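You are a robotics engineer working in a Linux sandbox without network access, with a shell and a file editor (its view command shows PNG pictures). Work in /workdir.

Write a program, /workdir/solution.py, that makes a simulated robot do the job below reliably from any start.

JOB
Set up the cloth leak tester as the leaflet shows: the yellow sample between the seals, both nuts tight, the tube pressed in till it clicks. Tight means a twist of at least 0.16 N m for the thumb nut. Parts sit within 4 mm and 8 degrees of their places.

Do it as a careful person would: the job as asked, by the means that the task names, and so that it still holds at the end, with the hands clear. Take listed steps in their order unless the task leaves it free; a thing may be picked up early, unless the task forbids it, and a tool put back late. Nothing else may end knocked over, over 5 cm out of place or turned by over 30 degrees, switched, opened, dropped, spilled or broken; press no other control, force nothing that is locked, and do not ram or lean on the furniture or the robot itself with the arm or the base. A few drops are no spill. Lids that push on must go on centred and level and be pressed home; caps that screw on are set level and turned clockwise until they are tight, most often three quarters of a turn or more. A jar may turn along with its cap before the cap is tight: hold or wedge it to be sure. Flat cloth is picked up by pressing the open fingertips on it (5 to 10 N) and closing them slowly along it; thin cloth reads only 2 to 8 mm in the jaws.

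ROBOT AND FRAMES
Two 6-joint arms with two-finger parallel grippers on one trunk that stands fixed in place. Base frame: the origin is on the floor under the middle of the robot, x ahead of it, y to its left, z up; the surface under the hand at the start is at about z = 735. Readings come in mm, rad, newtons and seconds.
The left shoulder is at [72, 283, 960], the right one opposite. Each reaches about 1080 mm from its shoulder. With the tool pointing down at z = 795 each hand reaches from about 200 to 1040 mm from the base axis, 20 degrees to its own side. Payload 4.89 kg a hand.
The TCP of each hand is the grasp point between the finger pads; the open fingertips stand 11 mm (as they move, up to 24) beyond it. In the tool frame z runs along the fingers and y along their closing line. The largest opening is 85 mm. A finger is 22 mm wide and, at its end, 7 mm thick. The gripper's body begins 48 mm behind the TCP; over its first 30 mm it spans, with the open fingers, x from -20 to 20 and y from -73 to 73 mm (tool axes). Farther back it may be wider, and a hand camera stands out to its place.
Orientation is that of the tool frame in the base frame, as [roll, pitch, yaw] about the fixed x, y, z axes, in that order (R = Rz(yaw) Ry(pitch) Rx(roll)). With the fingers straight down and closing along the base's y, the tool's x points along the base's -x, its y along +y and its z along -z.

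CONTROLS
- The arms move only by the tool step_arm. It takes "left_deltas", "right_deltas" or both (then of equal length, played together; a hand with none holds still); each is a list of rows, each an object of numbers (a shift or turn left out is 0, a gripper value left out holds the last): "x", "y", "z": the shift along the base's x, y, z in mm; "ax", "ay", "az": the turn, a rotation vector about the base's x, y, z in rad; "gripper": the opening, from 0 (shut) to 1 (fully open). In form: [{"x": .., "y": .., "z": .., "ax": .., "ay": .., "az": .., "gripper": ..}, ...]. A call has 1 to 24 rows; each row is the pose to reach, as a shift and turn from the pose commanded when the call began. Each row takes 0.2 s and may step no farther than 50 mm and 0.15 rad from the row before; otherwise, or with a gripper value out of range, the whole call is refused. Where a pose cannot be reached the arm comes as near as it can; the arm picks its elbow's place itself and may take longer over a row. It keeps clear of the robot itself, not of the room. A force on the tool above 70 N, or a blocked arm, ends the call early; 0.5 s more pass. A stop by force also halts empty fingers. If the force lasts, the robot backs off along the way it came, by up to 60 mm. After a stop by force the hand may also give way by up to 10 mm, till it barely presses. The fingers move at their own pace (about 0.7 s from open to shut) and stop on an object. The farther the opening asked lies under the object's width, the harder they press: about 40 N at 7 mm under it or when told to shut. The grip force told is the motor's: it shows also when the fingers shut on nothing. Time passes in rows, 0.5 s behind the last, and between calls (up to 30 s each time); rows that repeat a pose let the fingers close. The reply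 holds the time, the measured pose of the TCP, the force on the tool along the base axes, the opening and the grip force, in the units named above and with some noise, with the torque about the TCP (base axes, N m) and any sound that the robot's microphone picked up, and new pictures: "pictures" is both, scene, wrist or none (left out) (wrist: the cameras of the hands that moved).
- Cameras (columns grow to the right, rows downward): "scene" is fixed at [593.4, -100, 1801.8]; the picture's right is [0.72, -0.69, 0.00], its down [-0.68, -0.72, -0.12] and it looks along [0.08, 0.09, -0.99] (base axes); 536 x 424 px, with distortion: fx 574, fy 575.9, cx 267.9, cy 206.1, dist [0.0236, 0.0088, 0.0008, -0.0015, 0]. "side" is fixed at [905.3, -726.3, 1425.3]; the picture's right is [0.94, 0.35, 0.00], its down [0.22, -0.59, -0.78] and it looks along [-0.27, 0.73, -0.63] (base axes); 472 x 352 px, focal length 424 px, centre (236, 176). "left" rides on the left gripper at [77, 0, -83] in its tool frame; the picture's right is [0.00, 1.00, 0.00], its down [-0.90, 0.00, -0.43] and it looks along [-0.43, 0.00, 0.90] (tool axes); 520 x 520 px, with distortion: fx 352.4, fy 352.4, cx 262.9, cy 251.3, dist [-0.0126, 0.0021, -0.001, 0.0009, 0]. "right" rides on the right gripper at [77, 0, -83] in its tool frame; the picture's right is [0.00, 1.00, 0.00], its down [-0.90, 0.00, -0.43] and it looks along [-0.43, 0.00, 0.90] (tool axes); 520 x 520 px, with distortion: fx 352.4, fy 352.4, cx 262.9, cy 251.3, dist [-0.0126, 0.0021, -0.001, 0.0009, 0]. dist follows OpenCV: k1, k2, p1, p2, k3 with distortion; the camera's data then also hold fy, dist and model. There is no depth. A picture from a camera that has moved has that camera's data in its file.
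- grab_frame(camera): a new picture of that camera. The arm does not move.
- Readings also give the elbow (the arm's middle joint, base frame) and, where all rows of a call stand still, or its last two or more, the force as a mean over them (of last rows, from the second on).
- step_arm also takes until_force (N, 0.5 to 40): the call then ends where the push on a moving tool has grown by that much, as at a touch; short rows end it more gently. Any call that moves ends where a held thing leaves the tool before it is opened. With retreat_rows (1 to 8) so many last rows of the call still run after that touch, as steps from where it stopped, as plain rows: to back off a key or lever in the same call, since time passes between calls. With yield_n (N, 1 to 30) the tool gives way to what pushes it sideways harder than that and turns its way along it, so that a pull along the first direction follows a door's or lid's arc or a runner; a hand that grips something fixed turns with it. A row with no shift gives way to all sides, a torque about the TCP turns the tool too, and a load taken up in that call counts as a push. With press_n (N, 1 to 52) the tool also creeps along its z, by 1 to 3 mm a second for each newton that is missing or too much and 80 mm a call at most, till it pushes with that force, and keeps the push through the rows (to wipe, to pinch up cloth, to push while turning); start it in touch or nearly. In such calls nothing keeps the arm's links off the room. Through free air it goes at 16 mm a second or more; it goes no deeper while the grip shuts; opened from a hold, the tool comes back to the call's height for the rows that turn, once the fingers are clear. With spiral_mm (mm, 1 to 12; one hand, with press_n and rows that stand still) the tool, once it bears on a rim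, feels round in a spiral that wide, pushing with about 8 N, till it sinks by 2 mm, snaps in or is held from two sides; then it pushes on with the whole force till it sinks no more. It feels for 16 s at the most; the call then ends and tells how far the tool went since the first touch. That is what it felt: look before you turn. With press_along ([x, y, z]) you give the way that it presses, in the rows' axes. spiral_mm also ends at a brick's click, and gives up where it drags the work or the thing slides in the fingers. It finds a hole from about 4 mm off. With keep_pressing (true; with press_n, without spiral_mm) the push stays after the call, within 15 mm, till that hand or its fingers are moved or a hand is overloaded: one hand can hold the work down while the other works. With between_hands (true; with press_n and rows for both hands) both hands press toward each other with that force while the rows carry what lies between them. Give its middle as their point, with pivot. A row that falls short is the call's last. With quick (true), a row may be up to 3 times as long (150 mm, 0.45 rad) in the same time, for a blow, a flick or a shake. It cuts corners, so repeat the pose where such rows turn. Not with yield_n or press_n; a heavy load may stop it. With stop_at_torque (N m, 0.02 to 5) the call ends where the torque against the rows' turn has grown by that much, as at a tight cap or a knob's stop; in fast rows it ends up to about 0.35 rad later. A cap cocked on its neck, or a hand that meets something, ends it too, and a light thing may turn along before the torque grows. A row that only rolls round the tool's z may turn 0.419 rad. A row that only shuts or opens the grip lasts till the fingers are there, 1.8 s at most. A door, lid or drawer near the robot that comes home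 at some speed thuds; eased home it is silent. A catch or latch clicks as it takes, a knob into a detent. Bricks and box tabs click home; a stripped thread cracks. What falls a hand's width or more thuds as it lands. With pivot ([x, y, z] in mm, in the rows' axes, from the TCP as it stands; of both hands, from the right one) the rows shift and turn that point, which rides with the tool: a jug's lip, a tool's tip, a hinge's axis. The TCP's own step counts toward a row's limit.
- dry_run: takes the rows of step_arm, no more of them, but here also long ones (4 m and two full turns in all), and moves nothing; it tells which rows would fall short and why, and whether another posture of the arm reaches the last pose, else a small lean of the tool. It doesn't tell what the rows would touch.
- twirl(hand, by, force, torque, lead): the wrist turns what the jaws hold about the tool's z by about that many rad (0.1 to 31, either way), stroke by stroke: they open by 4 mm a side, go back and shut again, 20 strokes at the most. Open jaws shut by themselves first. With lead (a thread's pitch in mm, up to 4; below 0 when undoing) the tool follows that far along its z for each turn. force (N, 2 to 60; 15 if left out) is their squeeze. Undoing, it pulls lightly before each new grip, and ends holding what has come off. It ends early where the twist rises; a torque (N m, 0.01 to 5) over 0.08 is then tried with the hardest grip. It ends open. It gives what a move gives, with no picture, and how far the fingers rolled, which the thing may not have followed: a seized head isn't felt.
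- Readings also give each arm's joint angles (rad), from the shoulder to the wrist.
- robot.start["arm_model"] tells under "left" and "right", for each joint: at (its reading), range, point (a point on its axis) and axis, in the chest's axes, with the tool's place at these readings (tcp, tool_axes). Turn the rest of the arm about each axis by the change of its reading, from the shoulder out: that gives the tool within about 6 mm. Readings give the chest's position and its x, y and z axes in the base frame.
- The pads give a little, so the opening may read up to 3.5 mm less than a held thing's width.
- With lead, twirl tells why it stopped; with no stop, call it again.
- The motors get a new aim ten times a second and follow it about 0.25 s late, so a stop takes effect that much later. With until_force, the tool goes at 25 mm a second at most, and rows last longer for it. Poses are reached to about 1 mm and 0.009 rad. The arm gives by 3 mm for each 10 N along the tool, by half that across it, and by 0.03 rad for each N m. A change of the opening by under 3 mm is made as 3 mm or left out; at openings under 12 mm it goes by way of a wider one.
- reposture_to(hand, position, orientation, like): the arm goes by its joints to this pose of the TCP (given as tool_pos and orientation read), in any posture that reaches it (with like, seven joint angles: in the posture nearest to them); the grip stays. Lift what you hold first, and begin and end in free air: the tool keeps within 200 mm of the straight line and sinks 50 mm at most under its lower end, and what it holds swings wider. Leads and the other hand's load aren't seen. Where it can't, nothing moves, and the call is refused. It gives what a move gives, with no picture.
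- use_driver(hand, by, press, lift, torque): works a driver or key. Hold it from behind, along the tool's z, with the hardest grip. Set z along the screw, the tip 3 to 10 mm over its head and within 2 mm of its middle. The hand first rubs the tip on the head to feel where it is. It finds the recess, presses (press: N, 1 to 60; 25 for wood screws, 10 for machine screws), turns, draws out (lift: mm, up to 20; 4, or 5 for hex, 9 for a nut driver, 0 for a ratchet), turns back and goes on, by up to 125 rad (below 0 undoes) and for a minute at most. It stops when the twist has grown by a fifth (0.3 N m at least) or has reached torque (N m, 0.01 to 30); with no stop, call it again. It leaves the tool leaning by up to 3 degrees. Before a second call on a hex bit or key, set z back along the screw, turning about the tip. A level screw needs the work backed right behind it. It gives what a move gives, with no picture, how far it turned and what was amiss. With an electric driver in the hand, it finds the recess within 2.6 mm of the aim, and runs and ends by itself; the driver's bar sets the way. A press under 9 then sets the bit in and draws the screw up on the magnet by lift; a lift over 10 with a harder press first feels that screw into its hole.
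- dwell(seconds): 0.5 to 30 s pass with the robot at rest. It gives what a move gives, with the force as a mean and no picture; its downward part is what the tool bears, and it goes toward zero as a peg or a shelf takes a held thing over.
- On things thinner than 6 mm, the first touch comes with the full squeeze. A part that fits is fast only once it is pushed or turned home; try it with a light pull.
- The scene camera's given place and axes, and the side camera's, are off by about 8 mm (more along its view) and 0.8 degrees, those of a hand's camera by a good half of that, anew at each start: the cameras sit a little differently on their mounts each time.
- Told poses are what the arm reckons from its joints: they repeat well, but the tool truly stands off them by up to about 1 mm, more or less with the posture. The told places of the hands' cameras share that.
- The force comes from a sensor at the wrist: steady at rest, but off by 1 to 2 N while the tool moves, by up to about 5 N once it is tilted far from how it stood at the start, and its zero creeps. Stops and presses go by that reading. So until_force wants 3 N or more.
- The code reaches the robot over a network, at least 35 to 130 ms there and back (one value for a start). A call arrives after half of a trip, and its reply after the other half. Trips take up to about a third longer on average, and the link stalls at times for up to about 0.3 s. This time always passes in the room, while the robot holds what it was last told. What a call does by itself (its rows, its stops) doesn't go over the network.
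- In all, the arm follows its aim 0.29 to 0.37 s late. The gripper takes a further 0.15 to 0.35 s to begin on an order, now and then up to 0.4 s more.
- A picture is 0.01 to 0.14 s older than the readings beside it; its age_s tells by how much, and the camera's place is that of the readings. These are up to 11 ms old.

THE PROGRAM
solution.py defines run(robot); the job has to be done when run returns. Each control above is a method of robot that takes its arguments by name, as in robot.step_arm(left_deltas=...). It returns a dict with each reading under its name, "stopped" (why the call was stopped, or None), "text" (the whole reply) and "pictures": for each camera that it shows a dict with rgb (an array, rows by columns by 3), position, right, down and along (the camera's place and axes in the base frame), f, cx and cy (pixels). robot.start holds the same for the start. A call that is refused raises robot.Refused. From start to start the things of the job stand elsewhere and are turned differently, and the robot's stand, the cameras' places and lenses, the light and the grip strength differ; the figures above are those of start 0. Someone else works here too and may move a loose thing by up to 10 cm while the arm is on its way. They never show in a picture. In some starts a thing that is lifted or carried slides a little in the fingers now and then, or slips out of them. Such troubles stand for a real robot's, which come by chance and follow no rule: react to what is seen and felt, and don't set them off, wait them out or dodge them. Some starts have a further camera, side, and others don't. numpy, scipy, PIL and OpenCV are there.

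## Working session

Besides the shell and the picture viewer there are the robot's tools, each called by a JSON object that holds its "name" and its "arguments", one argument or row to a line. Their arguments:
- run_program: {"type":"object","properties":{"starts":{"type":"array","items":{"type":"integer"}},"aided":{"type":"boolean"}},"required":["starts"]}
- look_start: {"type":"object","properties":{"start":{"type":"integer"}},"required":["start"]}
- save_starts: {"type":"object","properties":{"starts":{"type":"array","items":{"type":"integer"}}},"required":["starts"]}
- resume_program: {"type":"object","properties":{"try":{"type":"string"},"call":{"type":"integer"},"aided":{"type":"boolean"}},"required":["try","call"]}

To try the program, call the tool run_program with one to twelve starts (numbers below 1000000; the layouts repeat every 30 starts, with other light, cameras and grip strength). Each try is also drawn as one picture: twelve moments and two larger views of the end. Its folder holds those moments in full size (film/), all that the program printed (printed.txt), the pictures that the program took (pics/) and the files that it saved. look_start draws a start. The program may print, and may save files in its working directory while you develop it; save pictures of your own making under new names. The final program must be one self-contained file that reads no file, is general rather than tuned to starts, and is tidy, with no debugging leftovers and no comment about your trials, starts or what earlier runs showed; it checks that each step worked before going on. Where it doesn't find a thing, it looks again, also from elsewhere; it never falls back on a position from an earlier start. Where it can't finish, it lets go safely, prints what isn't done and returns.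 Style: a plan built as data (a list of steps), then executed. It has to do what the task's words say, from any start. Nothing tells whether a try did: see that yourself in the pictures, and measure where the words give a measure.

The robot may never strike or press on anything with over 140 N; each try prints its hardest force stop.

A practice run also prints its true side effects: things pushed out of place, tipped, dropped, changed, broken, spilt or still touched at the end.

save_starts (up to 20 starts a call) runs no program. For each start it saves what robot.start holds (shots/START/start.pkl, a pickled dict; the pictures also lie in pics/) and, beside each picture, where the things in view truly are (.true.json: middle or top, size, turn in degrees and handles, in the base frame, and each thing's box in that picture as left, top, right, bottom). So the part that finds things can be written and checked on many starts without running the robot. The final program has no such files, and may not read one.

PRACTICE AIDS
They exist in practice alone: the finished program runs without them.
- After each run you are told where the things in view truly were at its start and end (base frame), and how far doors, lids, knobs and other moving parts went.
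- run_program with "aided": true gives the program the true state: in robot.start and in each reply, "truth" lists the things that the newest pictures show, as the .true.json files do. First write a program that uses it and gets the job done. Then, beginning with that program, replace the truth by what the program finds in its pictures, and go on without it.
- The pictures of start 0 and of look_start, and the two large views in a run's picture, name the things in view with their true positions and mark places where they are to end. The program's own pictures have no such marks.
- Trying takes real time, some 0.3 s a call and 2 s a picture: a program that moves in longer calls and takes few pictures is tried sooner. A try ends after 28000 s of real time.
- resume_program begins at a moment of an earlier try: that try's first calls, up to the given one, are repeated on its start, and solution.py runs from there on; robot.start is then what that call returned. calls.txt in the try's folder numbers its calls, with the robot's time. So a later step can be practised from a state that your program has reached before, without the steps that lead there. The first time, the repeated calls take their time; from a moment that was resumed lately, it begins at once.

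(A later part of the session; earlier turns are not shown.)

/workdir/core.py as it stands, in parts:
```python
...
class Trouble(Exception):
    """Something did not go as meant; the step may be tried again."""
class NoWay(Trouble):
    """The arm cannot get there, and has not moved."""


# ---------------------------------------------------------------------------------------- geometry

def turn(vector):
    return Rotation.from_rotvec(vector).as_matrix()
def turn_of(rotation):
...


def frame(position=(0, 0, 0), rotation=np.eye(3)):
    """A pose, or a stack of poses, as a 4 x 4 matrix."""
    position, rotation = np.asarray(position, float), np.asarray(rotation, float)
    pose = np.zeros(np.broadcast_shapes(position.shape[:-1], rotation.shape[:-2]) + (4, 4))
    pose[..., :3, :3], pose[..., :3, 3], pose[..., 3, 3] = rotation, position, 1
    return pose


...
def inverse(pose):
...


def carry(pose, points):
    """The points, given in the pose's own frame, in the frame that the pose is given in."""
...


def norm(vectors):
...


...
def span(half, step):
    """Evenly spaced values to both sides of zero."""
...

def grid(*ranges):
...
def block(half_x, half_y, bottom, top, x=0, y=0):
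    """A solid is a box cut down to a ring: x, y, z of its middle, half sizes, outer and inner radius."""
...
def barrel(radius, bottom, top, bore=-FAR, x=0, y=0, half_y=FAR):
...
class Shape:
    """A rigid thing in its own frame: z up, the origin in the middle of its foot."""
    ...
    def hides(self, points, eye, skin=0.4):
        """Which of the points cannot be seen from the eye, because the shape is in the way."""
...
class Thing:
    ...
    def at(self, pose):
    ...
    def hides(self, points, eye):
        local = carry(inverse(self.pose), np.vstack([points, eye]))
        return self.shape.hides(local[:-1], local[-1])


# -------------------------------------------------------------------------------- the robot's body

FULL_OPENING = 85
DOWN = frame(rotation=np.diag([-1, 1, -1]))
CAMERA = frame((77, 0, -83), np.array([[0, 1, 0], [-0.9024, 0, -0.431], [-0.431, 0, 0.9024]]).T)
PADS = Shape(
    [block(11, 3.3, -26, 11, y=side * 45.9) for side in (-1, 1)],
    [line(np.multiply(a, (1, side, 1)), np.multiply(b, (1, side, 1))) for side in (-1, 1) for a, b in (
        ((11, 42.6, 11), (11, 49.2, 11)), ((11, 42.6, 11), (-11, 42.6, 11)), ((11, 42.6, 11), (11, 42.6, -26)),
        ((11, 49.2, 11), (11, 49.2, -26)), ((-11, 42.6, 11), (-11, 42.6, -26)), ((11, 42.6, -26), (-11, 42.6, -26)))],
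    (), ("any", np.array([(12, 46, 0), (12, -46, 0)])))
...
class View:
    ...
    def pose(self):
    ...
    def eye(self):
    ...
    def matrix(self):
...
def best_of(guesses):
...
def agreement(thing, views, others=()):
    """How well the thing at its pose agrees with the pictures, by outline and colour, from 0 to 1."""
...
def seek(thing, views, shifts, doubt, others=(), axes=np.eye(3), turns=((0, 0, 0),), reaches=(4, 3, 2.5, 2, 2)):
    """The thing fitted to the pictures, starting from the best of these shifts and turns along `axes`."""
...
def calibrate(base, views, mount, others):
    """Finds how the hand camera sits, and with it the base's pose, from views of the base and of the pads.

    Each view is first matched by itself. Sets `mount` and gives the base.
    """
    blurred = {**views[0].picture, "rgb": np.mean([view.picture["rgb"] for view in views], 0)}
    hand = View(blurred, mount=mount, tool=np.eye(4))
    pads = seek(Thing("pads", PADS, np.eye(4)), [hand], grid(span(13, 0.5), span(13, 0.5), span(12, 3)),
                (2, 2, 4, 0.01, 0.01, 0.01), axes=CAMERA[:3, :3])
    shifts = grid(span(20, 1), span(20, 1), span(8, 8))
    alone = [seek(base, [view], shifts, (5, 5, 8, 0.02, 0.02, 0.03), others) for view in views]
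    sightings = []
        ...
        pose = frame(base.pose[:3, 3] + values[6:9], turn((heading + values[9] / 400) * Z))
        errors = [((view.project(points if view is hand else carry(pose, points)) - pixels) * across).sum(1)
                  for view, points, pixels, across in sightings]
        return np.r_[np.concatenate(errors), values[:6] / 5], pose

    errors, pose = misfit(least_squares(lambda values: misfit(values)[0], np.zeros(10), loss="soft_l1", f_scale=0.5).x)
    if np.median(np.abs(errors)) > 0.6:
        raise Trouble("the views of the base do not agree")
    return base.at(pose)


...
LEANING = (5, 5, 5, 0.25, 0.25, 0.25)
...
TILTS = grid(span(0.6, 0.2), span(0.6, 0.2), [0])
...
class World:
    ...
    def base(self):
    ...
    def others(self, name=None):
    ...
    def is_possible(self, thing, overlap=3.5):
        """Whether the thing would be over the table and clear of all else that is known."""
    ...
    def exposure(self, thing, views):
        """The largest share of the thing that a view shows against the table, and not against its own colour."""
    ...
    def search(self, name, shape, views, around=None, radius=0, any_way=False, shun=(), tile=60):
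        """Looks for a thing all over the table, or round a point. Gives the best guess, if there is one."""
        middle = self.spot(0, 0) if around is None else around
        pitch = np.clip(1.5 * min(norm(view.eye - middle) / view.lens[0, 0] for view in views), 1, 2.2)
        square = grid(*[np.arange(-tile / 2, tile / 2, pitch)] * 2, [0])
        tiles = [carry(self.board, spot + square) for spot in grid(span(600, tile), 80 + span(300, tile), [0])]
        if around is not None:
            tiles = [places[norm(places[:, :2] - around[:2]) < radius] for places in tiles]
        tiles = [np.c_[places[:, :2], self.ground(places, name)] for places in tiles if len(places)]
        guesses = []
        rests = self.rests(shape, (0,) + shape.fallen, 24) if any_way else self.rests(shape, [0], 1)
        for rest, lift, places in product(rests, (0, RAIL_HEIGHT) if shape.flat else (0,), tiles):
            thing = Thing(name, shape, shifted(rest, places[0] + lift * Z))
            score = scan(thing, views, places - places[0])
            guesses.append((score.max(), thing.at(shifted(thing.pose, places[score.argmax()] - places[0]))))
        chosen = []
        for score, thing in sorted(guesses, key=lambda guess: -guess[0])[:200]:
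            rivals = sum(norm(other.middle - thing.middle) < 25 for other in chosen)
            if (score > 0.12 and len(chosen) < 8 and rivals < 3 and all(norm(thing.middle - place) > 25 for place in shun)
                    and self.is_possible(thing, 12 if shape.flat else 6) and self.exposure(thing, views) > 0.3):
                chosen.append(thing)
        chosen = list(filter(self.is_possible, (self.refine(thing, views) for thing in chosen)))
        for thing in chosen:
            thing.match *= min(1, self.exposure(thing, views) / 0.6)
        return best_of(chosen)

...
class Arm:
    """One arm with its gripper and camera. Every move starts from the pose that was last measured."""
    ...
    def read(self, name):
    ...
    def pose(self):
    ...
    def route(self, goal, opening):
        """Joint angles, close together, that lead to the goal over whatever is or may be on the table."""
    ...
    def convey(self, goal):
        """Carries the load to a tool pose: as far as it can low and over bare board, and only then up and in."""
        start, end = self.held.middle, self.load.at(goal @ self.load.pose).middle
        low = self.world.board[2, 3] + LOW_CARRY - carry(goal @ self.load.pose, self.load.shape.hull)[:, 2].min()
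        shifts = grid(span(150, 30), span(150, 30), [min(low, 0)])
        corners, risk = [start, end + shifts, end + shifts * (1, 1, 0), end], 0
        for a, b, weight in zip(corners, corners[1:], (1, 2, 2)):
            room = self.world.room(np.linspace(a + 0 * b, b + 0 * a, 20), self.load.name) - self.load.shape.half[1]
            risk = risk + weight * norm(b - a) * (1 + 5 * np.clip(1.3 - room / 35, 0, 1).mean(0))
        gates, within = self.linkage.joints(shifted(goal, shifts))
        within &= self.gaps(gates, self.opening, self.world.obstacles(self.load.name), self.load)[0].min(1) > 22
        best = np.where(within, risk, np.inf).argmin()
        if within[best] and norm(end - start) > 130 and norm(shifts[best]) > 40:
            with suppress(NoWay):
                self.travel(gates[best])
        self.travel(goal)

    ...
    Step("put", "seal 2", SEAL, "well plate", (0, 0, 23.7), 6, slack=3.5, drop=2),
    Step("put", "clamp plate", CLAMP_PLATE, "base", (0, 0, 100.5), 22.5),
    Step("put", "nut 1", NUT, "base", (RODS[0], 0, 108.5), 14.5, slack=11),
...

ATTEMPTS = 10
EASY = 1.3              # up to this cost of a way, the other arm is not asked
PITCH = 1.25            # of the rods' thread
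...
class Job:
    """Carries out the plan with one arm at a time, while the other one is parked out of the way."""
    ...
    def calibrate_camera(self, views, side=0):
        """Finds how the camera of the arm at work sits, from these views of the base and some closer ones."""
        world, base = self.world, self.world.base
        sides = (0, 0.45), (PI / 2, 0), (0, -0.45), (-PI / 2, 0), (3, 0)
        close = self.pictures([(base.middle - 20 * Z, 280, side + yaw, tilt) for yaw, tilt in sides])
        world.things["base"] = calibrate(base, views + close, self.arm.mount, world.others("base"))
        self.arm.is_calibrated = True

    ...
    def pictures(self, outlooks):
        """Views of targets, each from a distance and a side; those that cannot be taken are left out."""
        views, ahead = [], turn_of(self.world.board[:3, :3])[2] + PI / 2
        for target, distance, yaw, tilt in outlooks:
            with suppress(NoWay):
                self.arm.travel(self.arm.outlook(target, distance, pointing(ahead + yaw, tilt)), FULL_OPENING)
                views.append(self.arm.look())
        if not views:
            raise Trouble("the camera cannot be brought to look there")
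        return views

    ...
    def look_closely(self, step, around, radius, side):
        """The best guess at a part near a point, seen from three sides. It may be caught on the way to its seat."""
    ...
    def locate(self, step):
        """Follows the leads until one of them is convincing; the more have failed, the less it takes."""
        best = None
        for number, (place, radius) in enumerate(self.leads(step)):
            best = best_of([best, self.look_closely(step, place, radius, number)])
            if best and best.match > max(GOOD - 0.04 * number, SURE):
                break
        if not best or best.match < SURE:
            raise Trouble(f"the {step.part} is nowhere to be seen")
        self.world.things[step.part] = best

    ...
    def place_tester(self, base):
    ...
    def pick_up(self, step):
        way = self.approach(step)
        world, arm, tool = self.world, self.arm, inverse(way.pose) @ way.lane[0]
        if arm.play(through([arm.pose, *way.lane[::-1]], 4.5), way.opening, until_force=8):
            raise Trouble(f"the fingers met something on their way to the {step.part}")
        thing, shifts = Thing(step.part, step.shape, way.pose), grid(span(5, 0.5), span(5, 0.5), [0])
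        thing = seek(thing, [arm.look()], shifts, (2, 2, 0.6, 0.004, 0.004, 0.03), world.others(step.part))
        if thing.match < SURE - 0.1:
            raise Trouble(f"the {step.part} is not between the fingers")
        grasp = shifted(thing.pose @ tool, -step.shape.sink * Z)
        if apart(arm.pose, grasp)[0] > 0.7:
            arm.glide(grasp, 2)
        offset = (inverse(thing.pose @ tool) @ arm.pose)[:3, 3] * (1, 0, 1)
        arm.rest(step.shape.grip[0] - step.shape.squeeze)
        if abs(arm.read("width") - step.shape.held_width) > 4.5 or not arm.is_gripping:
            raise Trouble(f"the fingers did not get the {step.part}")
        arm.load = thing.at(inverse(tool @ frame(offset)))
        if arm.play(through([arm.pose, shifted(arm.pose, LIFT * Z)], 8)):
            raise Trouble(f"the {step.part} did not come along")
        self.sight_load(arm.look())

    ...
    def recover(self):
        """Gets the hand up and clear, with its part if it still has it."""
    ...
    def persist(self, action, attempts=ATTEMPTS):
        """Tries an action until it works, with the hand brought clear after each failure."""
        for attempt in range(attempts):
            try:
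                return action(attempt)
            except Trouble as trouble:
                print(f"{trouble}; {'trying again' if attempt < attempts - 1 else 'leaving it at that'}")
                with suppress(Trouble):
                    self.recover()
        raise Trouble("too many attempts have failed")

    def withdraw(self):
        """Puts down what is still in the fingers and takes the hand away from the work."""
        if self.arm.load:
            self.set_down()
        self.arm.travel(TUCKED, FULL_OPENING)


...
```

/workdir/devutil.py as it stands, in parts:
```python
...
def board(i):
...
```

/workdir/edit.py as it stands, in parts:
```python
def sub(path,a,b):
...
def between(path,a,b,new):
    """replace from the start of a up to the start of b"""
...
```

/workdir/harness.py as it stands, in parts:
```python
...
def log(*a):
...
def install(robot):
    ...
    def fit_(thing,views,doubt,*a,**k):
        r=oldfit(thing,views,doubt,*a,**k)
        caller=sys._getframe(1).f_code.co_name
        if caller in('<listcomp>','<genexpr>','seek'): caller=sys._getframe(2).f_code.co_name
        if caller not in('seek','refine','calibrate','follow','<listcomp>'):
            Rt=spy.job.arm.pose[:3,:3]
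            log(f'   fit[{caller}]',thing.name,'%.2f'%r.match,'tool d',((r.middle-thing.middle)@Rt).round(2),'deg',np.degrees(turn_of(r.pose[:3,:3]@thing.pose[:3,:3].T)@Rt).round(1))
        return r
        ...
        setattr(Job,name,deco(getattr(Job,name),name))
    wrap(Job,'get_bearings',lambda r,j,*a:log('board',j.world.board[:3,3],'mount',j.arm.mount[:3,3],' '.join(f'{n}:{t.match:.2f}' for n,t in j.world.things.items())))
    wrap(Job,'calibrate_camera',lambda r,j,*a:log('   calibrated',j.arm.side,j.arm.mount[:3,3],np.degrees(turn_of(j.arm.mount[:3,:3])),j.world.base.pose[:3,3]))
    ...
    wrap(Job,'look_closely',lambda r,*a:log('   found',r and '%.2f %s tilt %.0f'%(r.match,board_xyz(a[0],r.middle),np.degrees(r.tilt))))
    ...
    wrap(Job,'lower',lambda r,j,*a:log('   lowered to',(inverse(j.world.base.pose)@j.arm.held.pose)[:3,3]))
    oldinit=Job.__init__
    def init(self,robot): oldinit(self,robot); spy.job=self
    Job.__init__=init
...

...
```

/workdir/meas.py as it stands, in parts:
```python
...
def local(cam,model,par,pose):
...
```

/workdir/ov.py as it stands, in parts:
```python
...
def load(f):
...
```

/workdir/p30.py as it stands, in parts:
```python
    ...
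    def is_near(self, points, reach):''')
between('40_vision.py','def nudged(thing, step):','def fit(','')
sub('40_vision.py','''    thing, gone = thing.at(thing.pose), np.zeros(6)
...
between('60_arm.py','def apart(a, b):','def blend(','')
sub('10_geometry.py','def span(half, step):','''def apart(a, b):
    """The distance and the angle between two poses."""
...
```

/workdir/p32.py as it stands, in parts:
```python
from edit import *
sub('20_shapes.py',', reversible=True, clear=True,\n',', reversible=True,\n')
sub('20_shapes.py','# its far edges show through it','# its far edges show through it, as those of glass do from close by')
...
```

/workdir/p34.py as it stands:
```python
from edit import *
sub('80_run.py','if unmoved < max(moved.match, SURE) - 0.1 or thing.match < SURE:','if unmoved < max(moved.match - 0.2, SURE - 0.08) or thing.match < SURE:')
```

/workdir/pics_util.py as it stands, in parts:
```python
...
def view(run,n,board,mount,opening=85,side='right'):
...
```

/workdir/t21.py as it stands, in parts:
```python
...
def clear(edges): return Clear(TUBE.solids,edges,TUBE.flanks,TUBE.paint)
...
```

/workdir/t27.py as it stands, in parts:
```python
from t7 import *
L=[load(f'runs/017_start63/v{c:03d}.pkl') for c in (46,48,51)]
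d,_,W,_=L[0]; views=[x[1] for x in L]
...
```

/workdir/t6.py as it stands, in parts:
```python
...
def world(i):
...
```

View /workdir/v/a.png

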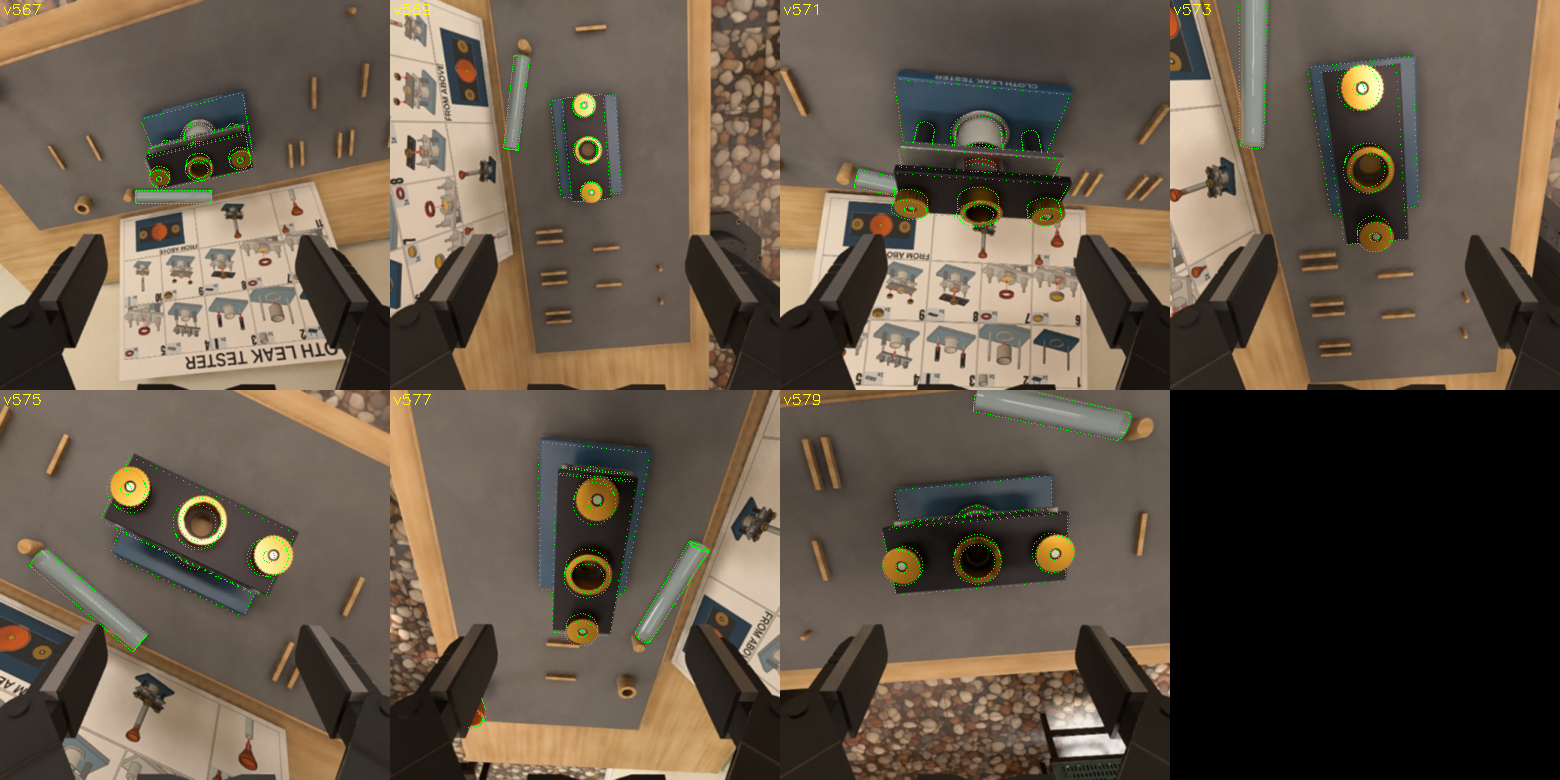

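```bash
cd /workdir && cat > p37.py <<'EOF'
from edit import *
sub('20_shapes.py','''        return self.shape.hides(local[:-1], local[-1])
''','''        return self.shape.hides(local[:-1], local[-1])

    def topped(self, parts):
        """The thing together with these parts, which stand upright on it."""
        solids, edges, flanks = [], [], []
        for part in [self, *parts]:
            x, _, z = (inverse(self.pose) @ part.pose)[:3, 3]
            solids += list(part.shape.solids + (x, 0, z, 0, 0, 0, 0, 0))
            edges += [edge + (x, 0, z, 0, 0, 0) for edge in part.shape.edges]
            flanks += [np.add(flank, (x, z, z, 0, 0)) for flank in part.shape.flanks]
        paint = ("any", np.array(solids)[:, :3] + (0, 0, 20)) if parts else self.shape.paint
        return Thing(self.name, Shape(solids, edges, flanks, paint), self.pose)
''')
sub('80_run.py','''        world.things["base"] = calibrate(base, views + close, self.arm.mount, world.others("base"))
''','''        tester = base.topped([world.things[part] for part in self.seated])
        loose = [thing for thing in world.others("base") if thing.name not in self.seated]
        self.place_tester(base.at(calibrate(tester, views + close, self.arm.mount, loose)))
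''')
sub('40_vision.py','''Sets `mount` and gives the base.''','''Sets `mount` and gives the base's pose.''')
sub('40_vision.py','''    return base.at(pose)
''','''    return pose
''')
EOF
python3 p37.py; python3 build.py; export OMP_NUM_THREADS=1; sed -i 's/return base$/return base.pose/' fake.py; cat > t29.py <<'EOF'
from t7 import *
import core
for calls in ((567,569,571,573,575,577,579),(587,589,591,593,595,597,599)):
  for skip in ((),('nut 1','nut 2'),('nut 1','nut 2','clamp plate')):
    L=[load(f'runs/017_start63/v{c:03d}.pkl') for c in calls]
    d,_,W,_=L[0]; views=[x[1] for x in L]; mount=np.eye(4)
    for v in views: v.mount=mount
    seated=[n for n in d['seated'] if n not in skip]
    tester=W.base.topped([W.things[n] for n in seated]); loose=[t for t in W.others('base') if t.name not in seated]
    print([round(seek(tester,[v],grid(span(20, 1), span(20, 1), span(8, 8)),(5, 5, 8, 0.02, 0.02, 0.03),loose).match,2) for v in views])
    try: p=calibrate(tester,views,mount,loose); print(mount[:3,3],np.degrees(turn_of(mount[:3,:3])),p[:3,3]-W.base.pose[:3,3])
    except Trouble as e: print(e)
EOF
python3 t29.py | sed 's/np.float64//g'
```

```text
[(0.79), (0.84), (0.79), (0.85), (0.81), (0.81), (0.76)]
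[-2.67  1.6   0.19] [-0.04  0.28 -0.31] [-1.19  0.58  0.97]
[(0.8), (0.8), (0.79), (0.87), (0.77), (0.81), (0.74)]
[-2.72  1.77 -0.13] [-0.01  0.3  -0.34] [-1.28  0.54  1.04]
[(0.32), (0.8), (0.77), (0.45), (0.29), (0.33), (0.15)]
the base does not show well enough to calibrate the camera
[(0.79), (0.84), (0.79), (0.85), (0.81), (0.79), (0.77)]
[-2.59  1.93 -0.28] [-0.01  0.25 -0.29] [-0.9   0.62  1.48]
[(0.79), (0.8), (0.79), (0.86), (0.78), (0.78), (0.76)]
[-2.66  2.1  -0.62] [ 0.    0.28 -0.33] [-0.98  0.6   1.6 ]
[(0.2), (0.8), (0.77), (0.51), (0.7), (0.35), (0.21)]
[-1.7   1.28  0.41] [-0.27  0.1   0.2 ] [-1.38  0.55  2.99]
```

```bash
cd /workdir && cat > p38.py <<'EOF'
from edit import *
sub('10_geometry.py','''    """The arm cannot get there, and has not moved."""
''','''    """The arm cannot get there, and has not moved."""


class Missing(Trouble):
    """A part was sought all over the table in vain."""
''')
sub('80_run.py','''raise Trouble("the camera cannot be brought to look there")''','''raise NoWay("the camera cannot be brought to look there")''')
sub('80_run.py','''            best = best_of([best, self.look_closely(step, place, radius, number)])
''','''            with suppress(NoWay):
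                best = best_of([best, self.look_closely(step, place, radius, number)])
''')
sub('80_run.py','raise Trouble(f"the {step.part} is nowhere','raise Missing(f"the {step.part} is nowhere')
between('80_run.py','        for attempt in range(attempts):\n            try:\n                return action','    def withdraw','''        searches = 0
        for attempt in range(attempts):
            try:
                return action(attempt)
            except Trouble as trouble:
                print(f"Trouble: {trouble}")
                with suppress(Trouble):
                    self.recover()
                searches += isinstance(trouble, Missing)
                if searches == SEARCHES:
                    break
        raise Trouble("too many attempts have failed")

''')
sub('80_run.py','ATTEMPTS = 10\n','ATTEMPTS = 10           # at each step\nSEARCHES = 3            # for a part that is nowhere to be seen\n')
EOF
python3 p38.py; python3 build.py; export OMP_NUM_THREADS=1; cat > t30.py <<'EOF'
import sys,fake
from core import *
from plot import plot
import ov
rec={}
old=Arm.play
def play(s,poses,*a,**k):
    if s.load and k.get('until_force')!=6:
        P=np.array(poses)@s.load.pose; low=carry(P,s.load.shape.hull)[...,2].min(1)-s.world.board[2,3]
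        m=carry(inverse(s.world.board),carry(P,[s.load.shape.middle])[:,0]); rec.setdefault(s.load.name,[]).extend(np.c_[m[:,:2],low])
    return old(s,poses,*a,**k)
Arm.play=play
for i in map(int,sys.argv[1:]):
    rec.clear(); fake.dry(i)
    print('   ',' '.join('%s:%d/%d'%(n.replace(' ',''),np.array(r)[:,2].max(),(np.array(r)[:,2]>90).sum()) for n,r in rec.items()))
EOF
python3 t30.py 0 3 6 12 17 25
```

```text
0 [4, 10] rrrrrrrrrrrrrrrr t475 [5]
    cup:143/16 sleeve1:140/18 sleeve2:143/21 wellplate:151/23 seal1:143/24 hoop:144/23 seal2:136/22 clampplate:149/37 nut1:148/21 nut2:148/23 tube:150/20 funnel:291/33
3 [4, 10] rrrrlllrrrrrrrrr t553 [5, 5, 7]
    cup:57/0 sleeve1:143/21 sleeve2:145/21 wellplate:151/23 seal1:141/24 hoop:125/21 seal2:136/22 clampplate:148/37 nut1:148/21 nut2:148/21 tube:150/20 funnel:295/32
6 [4, 10] rrrrrrrrrrrrrrrr t494 [5, 5, 7, 5]
    cup:175/30 sleeve1:145/22 sleeve2:149/37 wellplate:153/24 seal1:170/27 hoop:146/24 seal2:146/27 clampplate:150/36 nut1:148/20 nut2:148/22 tube:150/24 funnel:291/33
12 [4, 10] rrrrrrrrrrrrrrrr t479 [5, 5, 7, 5, 5]
    cup:151/19 sleeve1:145/22 sleeve2:144/21 wellplate:151/23 seal1:171/27 hoop:145/23 seal2:136/24 clampplate:148/37 nut1:148/21 nut2:148/21 tube:149/20 funnel:289/32
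17 [4, 10] rrrrrrrrrrrrrrrr t490 [5, 5, 7, 5, 5, 5]
    cup:175/25 sleeve1:146/20 sleeve2:137/21 wellplate:156/24 seal1:170/27 hoop:150/24 seal2:150/27 clampplate:150/32 nut1:148/20 nut2:148/22 tube:149/24 funnel:290/33
25 [4, 10] rrrrlllllllllllr t552 [5, 5, 7, 5, 5, 5, 5, 7]
    cup:147/16 sleeve1:147/22 sleeve2:144/21 wellplate:152/23 seal1:140/24 hoop:143/23 seal2:136/22 clampplate:146/36 nut1:148/21 nut2:148/21 tube:148/20 funnel:292/32
```

```bash
cd /workdir && awk 'length>120{print FILENAME": "FNR": "$0}' src/*.py; python3 -m pyflakes core.py 2>&1 | head; python3 - <<'EOF'
import re
s=open('/workdir/core.py').read()
names=set(re.findall(r'def (\w+)',s))|set(re.findall(r'^([A-Z_]+) =',s,re.M))|set(re.findall(r'^    (\w+): \w+',s,re.M))
print([n for n in names if len(re.findall(r'\b'+n+r'\b',s))<2])
EOF
```

```text
src/30_body.py: 24:     return Shape([block(half, (outside - inside) / 2, tip - back, tip - front, y=side * (inner + (inside + outside) / 2))
src/40_vision.py: 202:         fixed, moved = np.float32(view.matrix @ np.c_[points, np.ones(len(points))].T), np.float32(view.matrix[:, :3] @ moves.T)
src/50_world.py: 85:             guesses.append(seek(thing, views, grid(span(9, 1.5), span(9, 1.5), span(10, 2)), LEANING, others, turns=TILTS))
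src/50_world.py: 115:             if (score > 0.12 and len(chosen) < 8 and rivals < 3 and all(norm(thing.middle - place) > 25 for place in shun)
src/60_arm.py: 50:         self.neighbour = Thing("parked arm", Shape([barrel(r, z - r, z + r, x=x, y=-y) for (x, y, z), r in balls]), np.eye(4))
src/60_arm.py: 183:             path = np.vstack([np.linspace(a, b, 2 + int(np.abs(a - b).max() / 0.015)) for a, b in zip(route, route[1:])])
python3.13: No module named pyflakes
['__post_init__', 'run']
```

```bash
cd /workdir && cat > p39.py <<'EOF'
from edit import *
sub('30_body.py','''    return Shape([block(half, (outside - inside) / 2, tip - back, tip - front, y=side * (inner + (inside + outside) / 2))
                  for half, inside, outside, back, front in layers for side in (-1, 1)])''','''    return Shape([block(half, (outside - inside) / 2, tip - back, tip - front, y=y * (inner + (inside + outside) / 2))
                  for half, inside, outside, back, front in layers for y in (-1, 1)])''')
sub('40_vision.py','''        fixed, moved = np.float32(view.matrix @ np.c_[points, np.ones(len(points))].T), np.float32(view.matrix[:, :3] @ moves.T)
        x, y, depth = fixed[:, None] + moved[..., None]
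''','''        fixed = np.float32(view.matrix @ np.c_[points, np.ones(len(points))].T)
        x, y, depth = fixed[:, None] + np.float32(view.matrix[:, :3] @ moves.T)[..., None]
''')
sub('50_world.py','''            guesses.append(seek(thing, views, grid(span(9, 1.5), span(9, 1.5), span(10, 2)), LEANING, others, turns=TILTS))
''','''            shifts = grid(span(9, 1.5), span(9, 1.5), span(10, 2))
            guesses.append(seek(thing, views, shifts, LEANING, others, turns=TILTS))
''')
between('50_world.py','            if (score > 0.12 and len(chosen)','                chosen.append(thing)','''            is_new = rivals < 3 and all(norm(thing.middle - place) > 25 for place in shun)
            if (score > 0.12 and len(chosen) < 8 and is_new and self.is_possible(thing, 12 if shape.flat else 6)
                    and self.exposure(thing, views) > 0.3):
''')
sub('60_arm.py','''        self.neighbour = Thing("parked arm", Shape([barrel(r, z - r, z + r, x=x, y=-y) for (x, y, z), r in balls]), np.eye(4))
''','''        mirrored = Shape([barrel(r, z - r, z + r, x=x, y=-y) for (x, y, z), r in balls])
        self.neighbour = Thing("parked arm", mirrored, np.eye(4))
''')
sub('60_arm.py','''            path = np.vstack([np.linspace(a, b, 2 + int(np.abs(a - b).max() / 0.015)) for a, b in zip(route, route[1:])])
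''','''            legs = zip(route, route[1:])
            path = np.vstack([np.linspace(a, b, 2 + int(np.abs(a - b).max() / 0.015)) for a, b in legs])
''')
EOF
python3 p39.py; python3 build.py; export OMP_NUM_THREADS=1; awk 'length>120' core.py; python3 fake.py 10; sed -i "s/if caller not in('seek','refine','calibrate','follow','<listcomp>'):/if caller not in('seek','refine','calibrate','follow','<listcomp>','sight_load'):/" harness.py; python3 - <<'EOF'
s=open('/workdir/harness.py').read()
s=s.replace('''    oldinit=Job.__init__''','''    oldsl=Job.sight_load
    def sl(j,v):
        a=j.arm.held; oldsl(j,v); b=j.arm.held; Rt=j.arm.pose[:3,:3]
        log('   load',a.name,'%.2f'%agreement(b,[v],j.world.others(a.name)),'d',((b.middle-a.middle)@Rt).round(2),'deg',np.degrees(turn_of(b.pose[:3,:3]@a.pose[:3,:3].T)@Rt).round(1))
    Job.sight_load=sl
    oldinit=Job.__init__''')
open('/workdir/harness.py','w').write(s)
EOF
cp dev_solution.py solution.py
```

```text
10 [4, 10] rrrrrrrrrrrrrrrr t476 [5]
```

{"name": "run_program", "arguments": {
  "starts": [100,121,132,145]
}}

```text
start 100: the program ran to its end; ended at 1048 s after 306 calls; force stops 0; side effects: none; picture: runs/020_start100/film.png
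truly, at the start (base frame, mm): drip cup middle [499.0, 146.0, 769.0], turned -92.0 degrees; leg sleeve middle [707.0, -206.0, 773.0], turned 82.0 degrees; leg sleeve middle [651.0, -87.0, 773.0], turned 63.0 degrees; well plate middle [612.0, 18.0, 769.0], turned -45.0 degrees; seal ring middle [735.0, 42.0, 757.0], turned -45.0 degrees; seal ring middle [675.0, 103.0, 757.0], turned -45.0 degrees; cloth sample hoop middle [615.0, 163.0, 758.0], turned -45.0 degrees; clamp plate middle [937.0, -308.0, 766.0], turned -45.0 degrees; funnel middle [1047.0, -298.0, 776.0], turned -165.0 degrees; thumb nut middle [817.0, -343.0, 753.0], turned -45.0 degrees; thumb nut middle [855.0, -381.0, 753.0], turned -145.0 degrees; sight tube middle [972.0, -187.0, 821.0], turned -45.0 degrees; grey work board middle [774.0, -145.0, 753.0], turned -45.0 degrees; tester base middle [788.0, -131.0, 807.0], turned -45.0 degrees; tester leaflet middle [980.0, 47.0, 868.0], turned -44.0 degrees
truly, at the end (base frame, mm): drip cup middle [788.0, -132.0, 785.0], turned -77.0 degrees; leg sleeve middle [747.0, -90.0, 789.0], turned 113.0 degrees; leg sleeve middle [830.0, -171.0, 789.0], turned 47.0 degrees; well plate middle [789.0, -131.0, 832.0], turned -45.0 degrees; seal ring middle [790.0, -132.0, 828.0], turned -75.0 degrees; seal ring middle [790.0, -132.0, 843.0], turned -75.0 degrees; cloth sample hoop middle [789.0, -132.0, 835.0], turned -120.0 degrees; clamp plate middle [789.0, -131.0, 858.0], turned -45.0 degrees; funnel middle [788.0, -131.0, 1013.0], turned 165.0 degrees; thumb nut middle [747.0, -90.0, 862.0], turned -179.0 degrees; thumb nut middle [829.0, -172.0, 862.0], turned 99.0 degrees; sight tube middle [789.0, -131.0, 930.0], turned -15.0 degrees
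truly, parts that move: door turns from 0 (shut) to 100 (open) degrees: 0 at the start, 0 to 0 on the way, 0 at the end

start 121: the program ran to its end; ended at 457 s after 82 calls; force stops 0; side effects: none; picture: runs/020_start121/film.png
truly, at the start (base frame, mm): drip cup middle [574.0, -559.0, 769.0], turned -138.0 degrees; leg sleeve middle [651.0, -210.0, 744.0], turned 94.0 degrees; leg sleeve middle [500.0, -346.0, 773.0], turned 26.0 degrees; well plate middle [445.0, -320.0, 769.0], turned -90.0 degrees; seal ring middle [550.0, -390.0, 757.0], turned -90.0 degrees; seal ring middle [550.0, -305.0, 757.0], turned -90.0 degrees; cloth sample hoop middle [550.0, -220.0, 758.0], turned -90.0 degrees; clamp plate middle [445.0, -780.0, 766.0], turned -90.0 degrees; funnel middle [533.0, -896.0, 776.0], turned 103.0 degrees; thumb nut middle [335.0, -720.0, 753.0], turned -90.0 degrees; thumb nut middle [320.0, -791.0, 753.0], turned 46.0 degrees; sight tube middle [555.0, -720.0, 821.0], turned -90.0 degrees
truly, at the end (base frame, mm): drip cup middle [574.0, -559.0, 769.0], turned -138.0 degrees; leg sleeve middle [651.0, -210.0, 744.0], turned 94.0 degrees; leg sleeve middle [500.0, -346.0, 773.0], turned 26.0 degrees; well plate middle [445.0, -320.0, 769.0], turned -90.0 degrees; seal ring middle [550.0, -390.0, 757.0], turned -90.0 degrees; seal ring middle [550.0, -305.0, 757.0], turned -90.0 degrees; cloth sample hoop middle [550.0, -220.0, 758.0], turned -90.0 degrees; clamp plate middle [445.0, -780.0, 766.0], turned -90.0 degrees; funnel middle [533.0, -896.0, 776.0], turned 103.0 degrees; thumb nut middle [335.0, -720.0, 753.0], turned -90.0 degrees; thumb nut middle [320.0, -791.0, 753.0], turned 46.0 degrees; sight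 tube middle [555.0, -720.0, 821.0], turned -90.0 degrees
t108 Trouble: the cup is not between the fingers
t146 Trouble: the cup is not between the fingers
t184 Trouble: the cup is not between the fingers
t221 Trouble: the cup is not between the fingers
t261 Trouble: the cup is not between the fingers
t300 Trouble: the cup is not between the fingers
t338 Trouble: the cup is not between the fingers
t376 Trouble: the cup is not between the fingers
t411 Trouble: the cup is not between the fingers
t444 Trouble: the cup is not between the fingers
t450 Not done: put the cup, put the sleeve 1, put the sleeve 2, put the well plate, put the seal 1, put the hoop, put the seal 2, put the clamp plate, put the nut 1, tighten the nut 1, put the nut 2, tighten the nut 2, tighten the nut 1, put the tube, press the tube, put the funnel

start 132: the program ran to its end; ended at 1307 s after 366 calls; force stops 0; side effects: none; picture: runs/020_start132/film.png
truly, at the start (base frame, mm): drip cup middle [615.0, -176.0, 764.0], turned 155.0 degrees; leg sleeve middle [541.0, -40.0, 773.0], turned 110.0 degrees; leg sleeve middle [629.0, -93.0, 773.0], turned -48.0 degrees; well plate middle [682.0, 18.0, 769.0], turned -45.0 degrees; seal ring middle [806.0, 42.0, 757.0], turned -45.0 degrees; seal ring middle [746.0, 103.0, 757.0], turned -45.0 degrees; cloth sample hoop middle [686.0, 163.0, 758.0], turned -45.0 degrees; clamp plate middle [1008.0, -308.0, 766.0], turned -45.0 degrees; funnel middle [1119.0, -308.0, 776.0], turned -62.0 degrees; thumb nut middle [887.0, -343.0, 753.0], turned -45.0 degrees; thumb nut middle [937.0, -392.0, 753.0], turned -45.0 degrees; sight tube middle [1043.0, -187.0, 821.0], turned -45.0 degrees
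truly, at the end (base frame, mm): drip cup middle [860.0, -131.0, 785.0], turned 172.0 degrees; leg sleeve middle [818.0, -89.0, 789.0], turned 66.0 degrees; leg sleeve middle [900.0, -172.0, 789.0], turned -66.0 degrees; well plate middle [859.0, -131.0, 832.0], turned -45.0 degrees; seal ring middle [859.0, -132.0, 843.0], turned -60.0 degrees; seal ring middle [859.0, -131.0, 828.0], turned -135.0 degrees; cloth sample hoop middle [859.0, -131.0, 835.0], turned -120.0 degrees; clamp plate middle [859.0, -131.0, 858.0], turned -45.0 degrees; funnel middle [859.0, -133.0, 1013.0], turned -90.0 degrees; thumb nut middle [818.0, -90.0, 862.0], turned 159.0 degrees; thumb nut middle [900.0, -172.0, 862.0], turned 166.0 degrees; sight tube middle [859.0, -131.0, 930.0], turned -76.0 degrees
truly, parts that move: door lever turns from 0 (shut) to 40 (open) degrees: -0 at the start, -0 to -0 on the way, -0 at the end; door turns from 0 (shut) to 100 (open) degrees: 0 at the start, 0 to 0 on the way, 0 at the end
t203 Trouble: there is no way to take the sleeve 1

start 145: the program ran to its end; ended at 1673 s after 467 calls; force stops 0; side effects: none; picture: runs/020_start145/film.png
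truly, at the start (base frame, mm): drip cup middle [591.0, 78.0, 769.0], turned 101.0 degrees; leg sleeve middle [735.0, -62.0, 773.0], turned -117.0 degrees; leg sleeve middle [706.0, 3.0, 773.0], turned -148.0 degrees; well plate middle [612.0, 230.0, 769.0], turned -45.0 degrees; seal ring middle [735.0, 255.0, 757.0], turned -45.0 degrees; seal ring middle [675.0, 315.0, 757.0], turned -45.0 degrees; cloth sample hoop middle [615.0, 375.0, 758.0], turned -45.0 degrees; clamp plate middle [937.0, -95.0, 766.0], turned -45.0 degrees; funnel middle [1061.0, -73.0, 776.0], turned 30.0 degrees; thumb nut middle [793.0, -136.0, 753.0], turned -9.0 degrees; thumb nut middle [852.0, -185.0, 753.0], turned -72.0 degrees; sight tube middle [972.0, 25.0, 821.0], turned -45.0 degrees; tester leaflet middle [951.0, 285.0, 868.0], turned -45.0 degrees; tester base middle [788.0, 81.0, 807.0], turned -45.0 degrees; grey work board middle [774.0, 67.0, 753.0], turned -45.0 degrees
truly, at the end (base frame, mm): drip cup middle [788.0, 82.0, 785.0], turned 102.0 degrees; leg sleeve middle [830.0, 41.0, 789.0], turned 171.0 degrees; leg sleeve middle [747.0, 123.0, 789.0], turned 159.0 degrees; well plate middle [788.0, 81.0, 832.0], turned -45.0 degrees; seal ring middle [788.0, 81.0, 828.0], turned -135.0 degrees; seal ring middle [789.0, 81.0, 843.0], turned -105.0 degrees; cloth sample hoop middle [789.0, 81.0, 835.0], turned -120.0 degrees; clamp plate middle [788.0, 81.0, 858.0], turned -45.0 degrees; funnel middle [788.0, 79.0, 1013.0], turned -44.0 degrees; thumb nut middle [747.0, 122.0, 862.0], turned -159.0 degrees; thumb nut middle [829.0, 40.0, 862.0], turned 114.0 degrees; sight tube middle [788.0, 81.0, 930.0], turned -75.0 degrees
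t382 Trouble: the cup is not between the fingers
```

```bash
cd /workdir; cp core.py solution.py; export OMP_NUM_THREADS=1; grep -E "follow|fit\[|pick |!!!" runs/020_start121/log.txt | head -16 | cut -c1-150; grep -B8 -A6 "not between" runs/020_start145/log.txt | grep -E "follow|fit\[|pick |!!!" | cut -c1-150; grep -B3 -A3 "not between" runs/020_start121/log.txt | grep pictures | cut -c1-12 | head -3; grep -B3 -A3 "not between" runs/020_start145/log.txt | grep pictures | cut -c1-12
```

```text
   pick right cost 2.2 hand tilt 30 hold tilt 150
   follow cup 0.79 [  8.7 129.7  23.4] tilt 180
   pick right cost 2.2 hand tilt 30 hold tilt 150
   fit[pick_up] cup 0.20 tool d [-0.54  0.04 -0.33] deg [-0.  0. -0.]
!!! Trouble: the cup is not between the fingers
   pick right cost 2.2 hand tilt 30 hold tilt 150
   follow cup 0.79 [  8.7 129.7  23.5] tilt 180
   pick right cost 2.2 hand tilt 30 hold tilt 150
   fit[pick_up] cup 0.19 tool d [-0.32 -0.3  -0.01] deg [-0.  0. -0.]
!!! Trouble: the cup is not between the fingers
   pick right cost 2.2 hand tilt 30 hold tilt 150
   follow cup 0.79 [  8.7 129.6  23.7] tilt 180
   pick right cost 2.2 hand tilt 30 hold tilt 150
   fit[pick_up] cup 0.17 tool d [-0.17 -0.09  0.04] deg [-0.  0. -0.]
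!!! Trouble: the cup is not between the fingers
   pick right cost 2.2 hand tilt 30 hold tilt 150
   follow cup 0.80 [-136.7 -122.5   23. ] tilt 1
   fit[pick_up] cup 0.03 tool d [ 0.38 -0.    0.12] deg [0. 0. 0.]
!!! Trouble: the cup is not between the fingers
24 t108 w244
30 t146 w297
36 t184 w345
98 t382 w526
```

```bash
cd /workdir && export OMP_NUM_THREADS=1; python3 ov.py 1 3 runs/020_start121/v0{07,22,24}.pkl runs/020_start145/v09{6,8}.pkl $(ls runs/020_start145/v1[01]*.pkl | sed -n 2p); grep -n -E "follow|fit\[|pick |!!!|found|  -- " runs/020_start145/log.txt | head -30 | cut -c1-130
```

```text
3:  -- survey
24:  -- locate put hoop
25:  -- look_closely put hoop
34:   found 0.88 [-330.   105.2   12.9] tilt 1
35:  -- locate put tube
36:  -- look_closely put tube
44:   fit[look_closely] tube 0.10 tool d [-0.33  0.03 -0.05] deg [-0.  0.  0.]
45:   found 0.51 [170.1 110.5  75.4] tilt 0
46:  -- survey
55:  -- look_closely put tube
64:   found 0.50 [170.  110.2  75.4] tilt 0
65:  -- look_closely put tube
75:   found None
76:  -- survey
97:  -- look_closely put tube
105:   found 0.32 [ 182.  -177.1    2.7] tilt 90
106:  -- look_closely put tube
114:   found None
118:   follow cup 0.80 [-136.7 -122.5   23. ] tilt 1
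121:   fit[pick_up] cup 0.03 tool d [ 0.38 -0.    0.12] deg [0. 0. 0.]
122:!!! Trouble: the cup is not between the fingers
123:  -- recover
129:   follow cup 0.82 [-70.1 -74.7  23.5] tilt 0
132:   follow cup 0.83 [-70.  -74.7  23.8] tilt 0
135:   fit[pick_up] cup 0.80 tool d [-0.17  0.04  0.27] deg [ 0.  -0.2  0. ]
143:   fit[sight_host] base 0.78 tool d [-0.1   0.09 -0.33] deg [ 0. -0.  0.]
147:   fit[sight_host] base 0.74 tool d [-0.06  0.06 -0.36] deg [-0.   0.  -0.1]
153:   fit[sight_host] base 0.77 tool d [ 0.05 -0.03  0.05] deg [-0. -0.  0.]
154:   fit[sight_seated] cup 0.81 tool d [ 0.42 -0.26 -0.67] deg [ 0.1 -0.1  0. ]
159:   follow sleeve 1 0.87 [ -3.1 -94.2  27.5] tilt 0Traceback (most recent call last):
  File "/workdir/ov.py", line 26, in <module>
    d,v,W,held=load(f)
               ~~~~^^^
  File "/workdir/ov.py", line 6, in load
    d=pickle.load(open(f,'rb'))
                  ~~~~^^^^^^^^
FileNotFoundError: [Errno 2] No such file or directory: 'runs/020_start121/v007.pkl'
```

View /workdir/v/a.png

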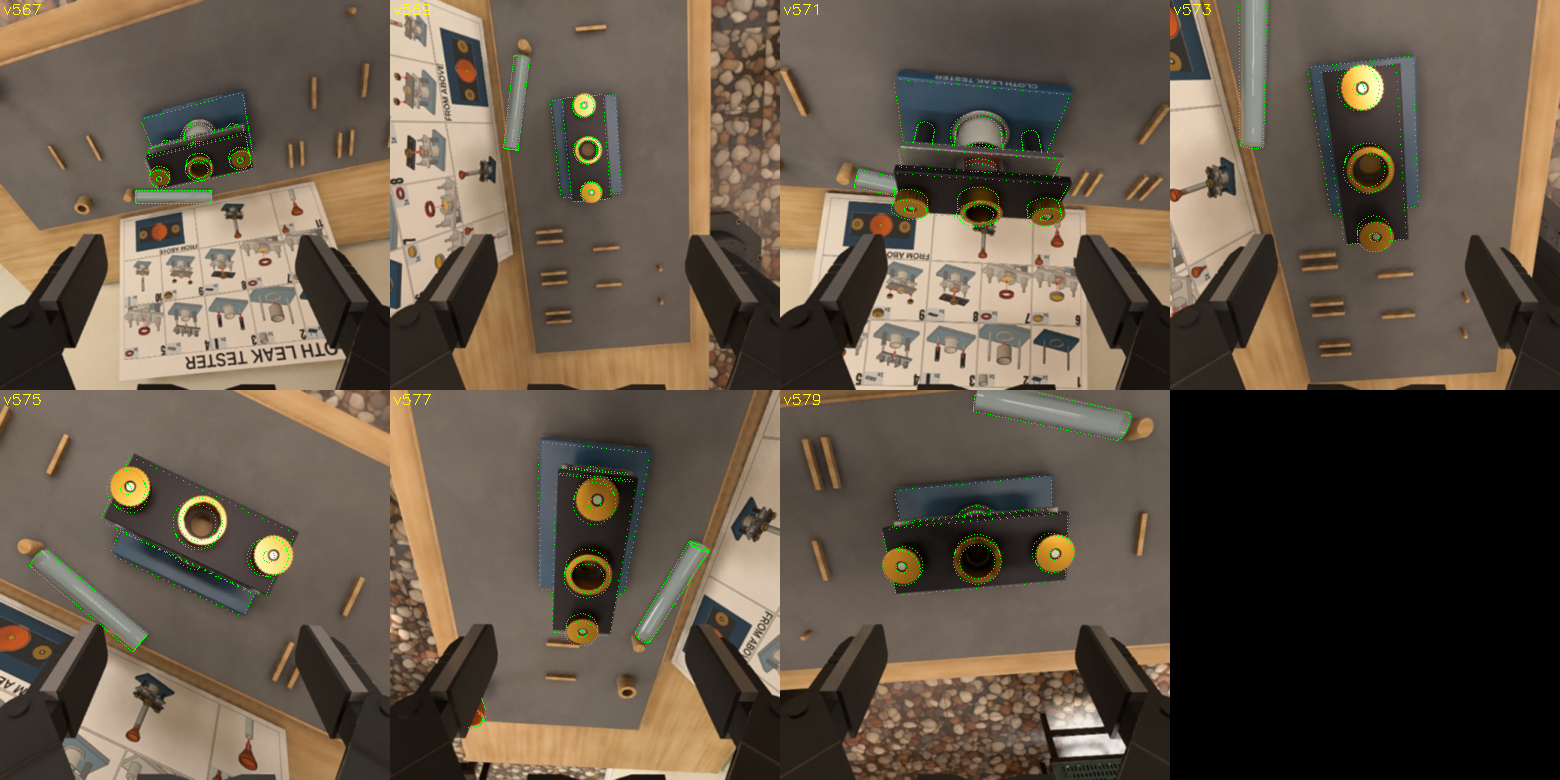

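```bash
cd /workdir && export OMP_NUM_THREADS=1; ls runs/020_start121/v0[012]*.pkl | xargs -n1 basename | tr '\n' ' '; python3 ov.py 1 3 $(ls runs/020_start121/v0[012]*.pkl | sed -n '7p;10p;11p') runs/020_start145/v09{6,8}.pkl $(ls runs/020_start145/v1[01]*.pkl | sed -n 1p)
```

```text
v004.pkl v006.pkl v008.pkl v010.pkl v012.pkl v014.pkl v016.pkl v018.pkl v020.pkl v022.pkl v024.pkl v028.pkl 
```

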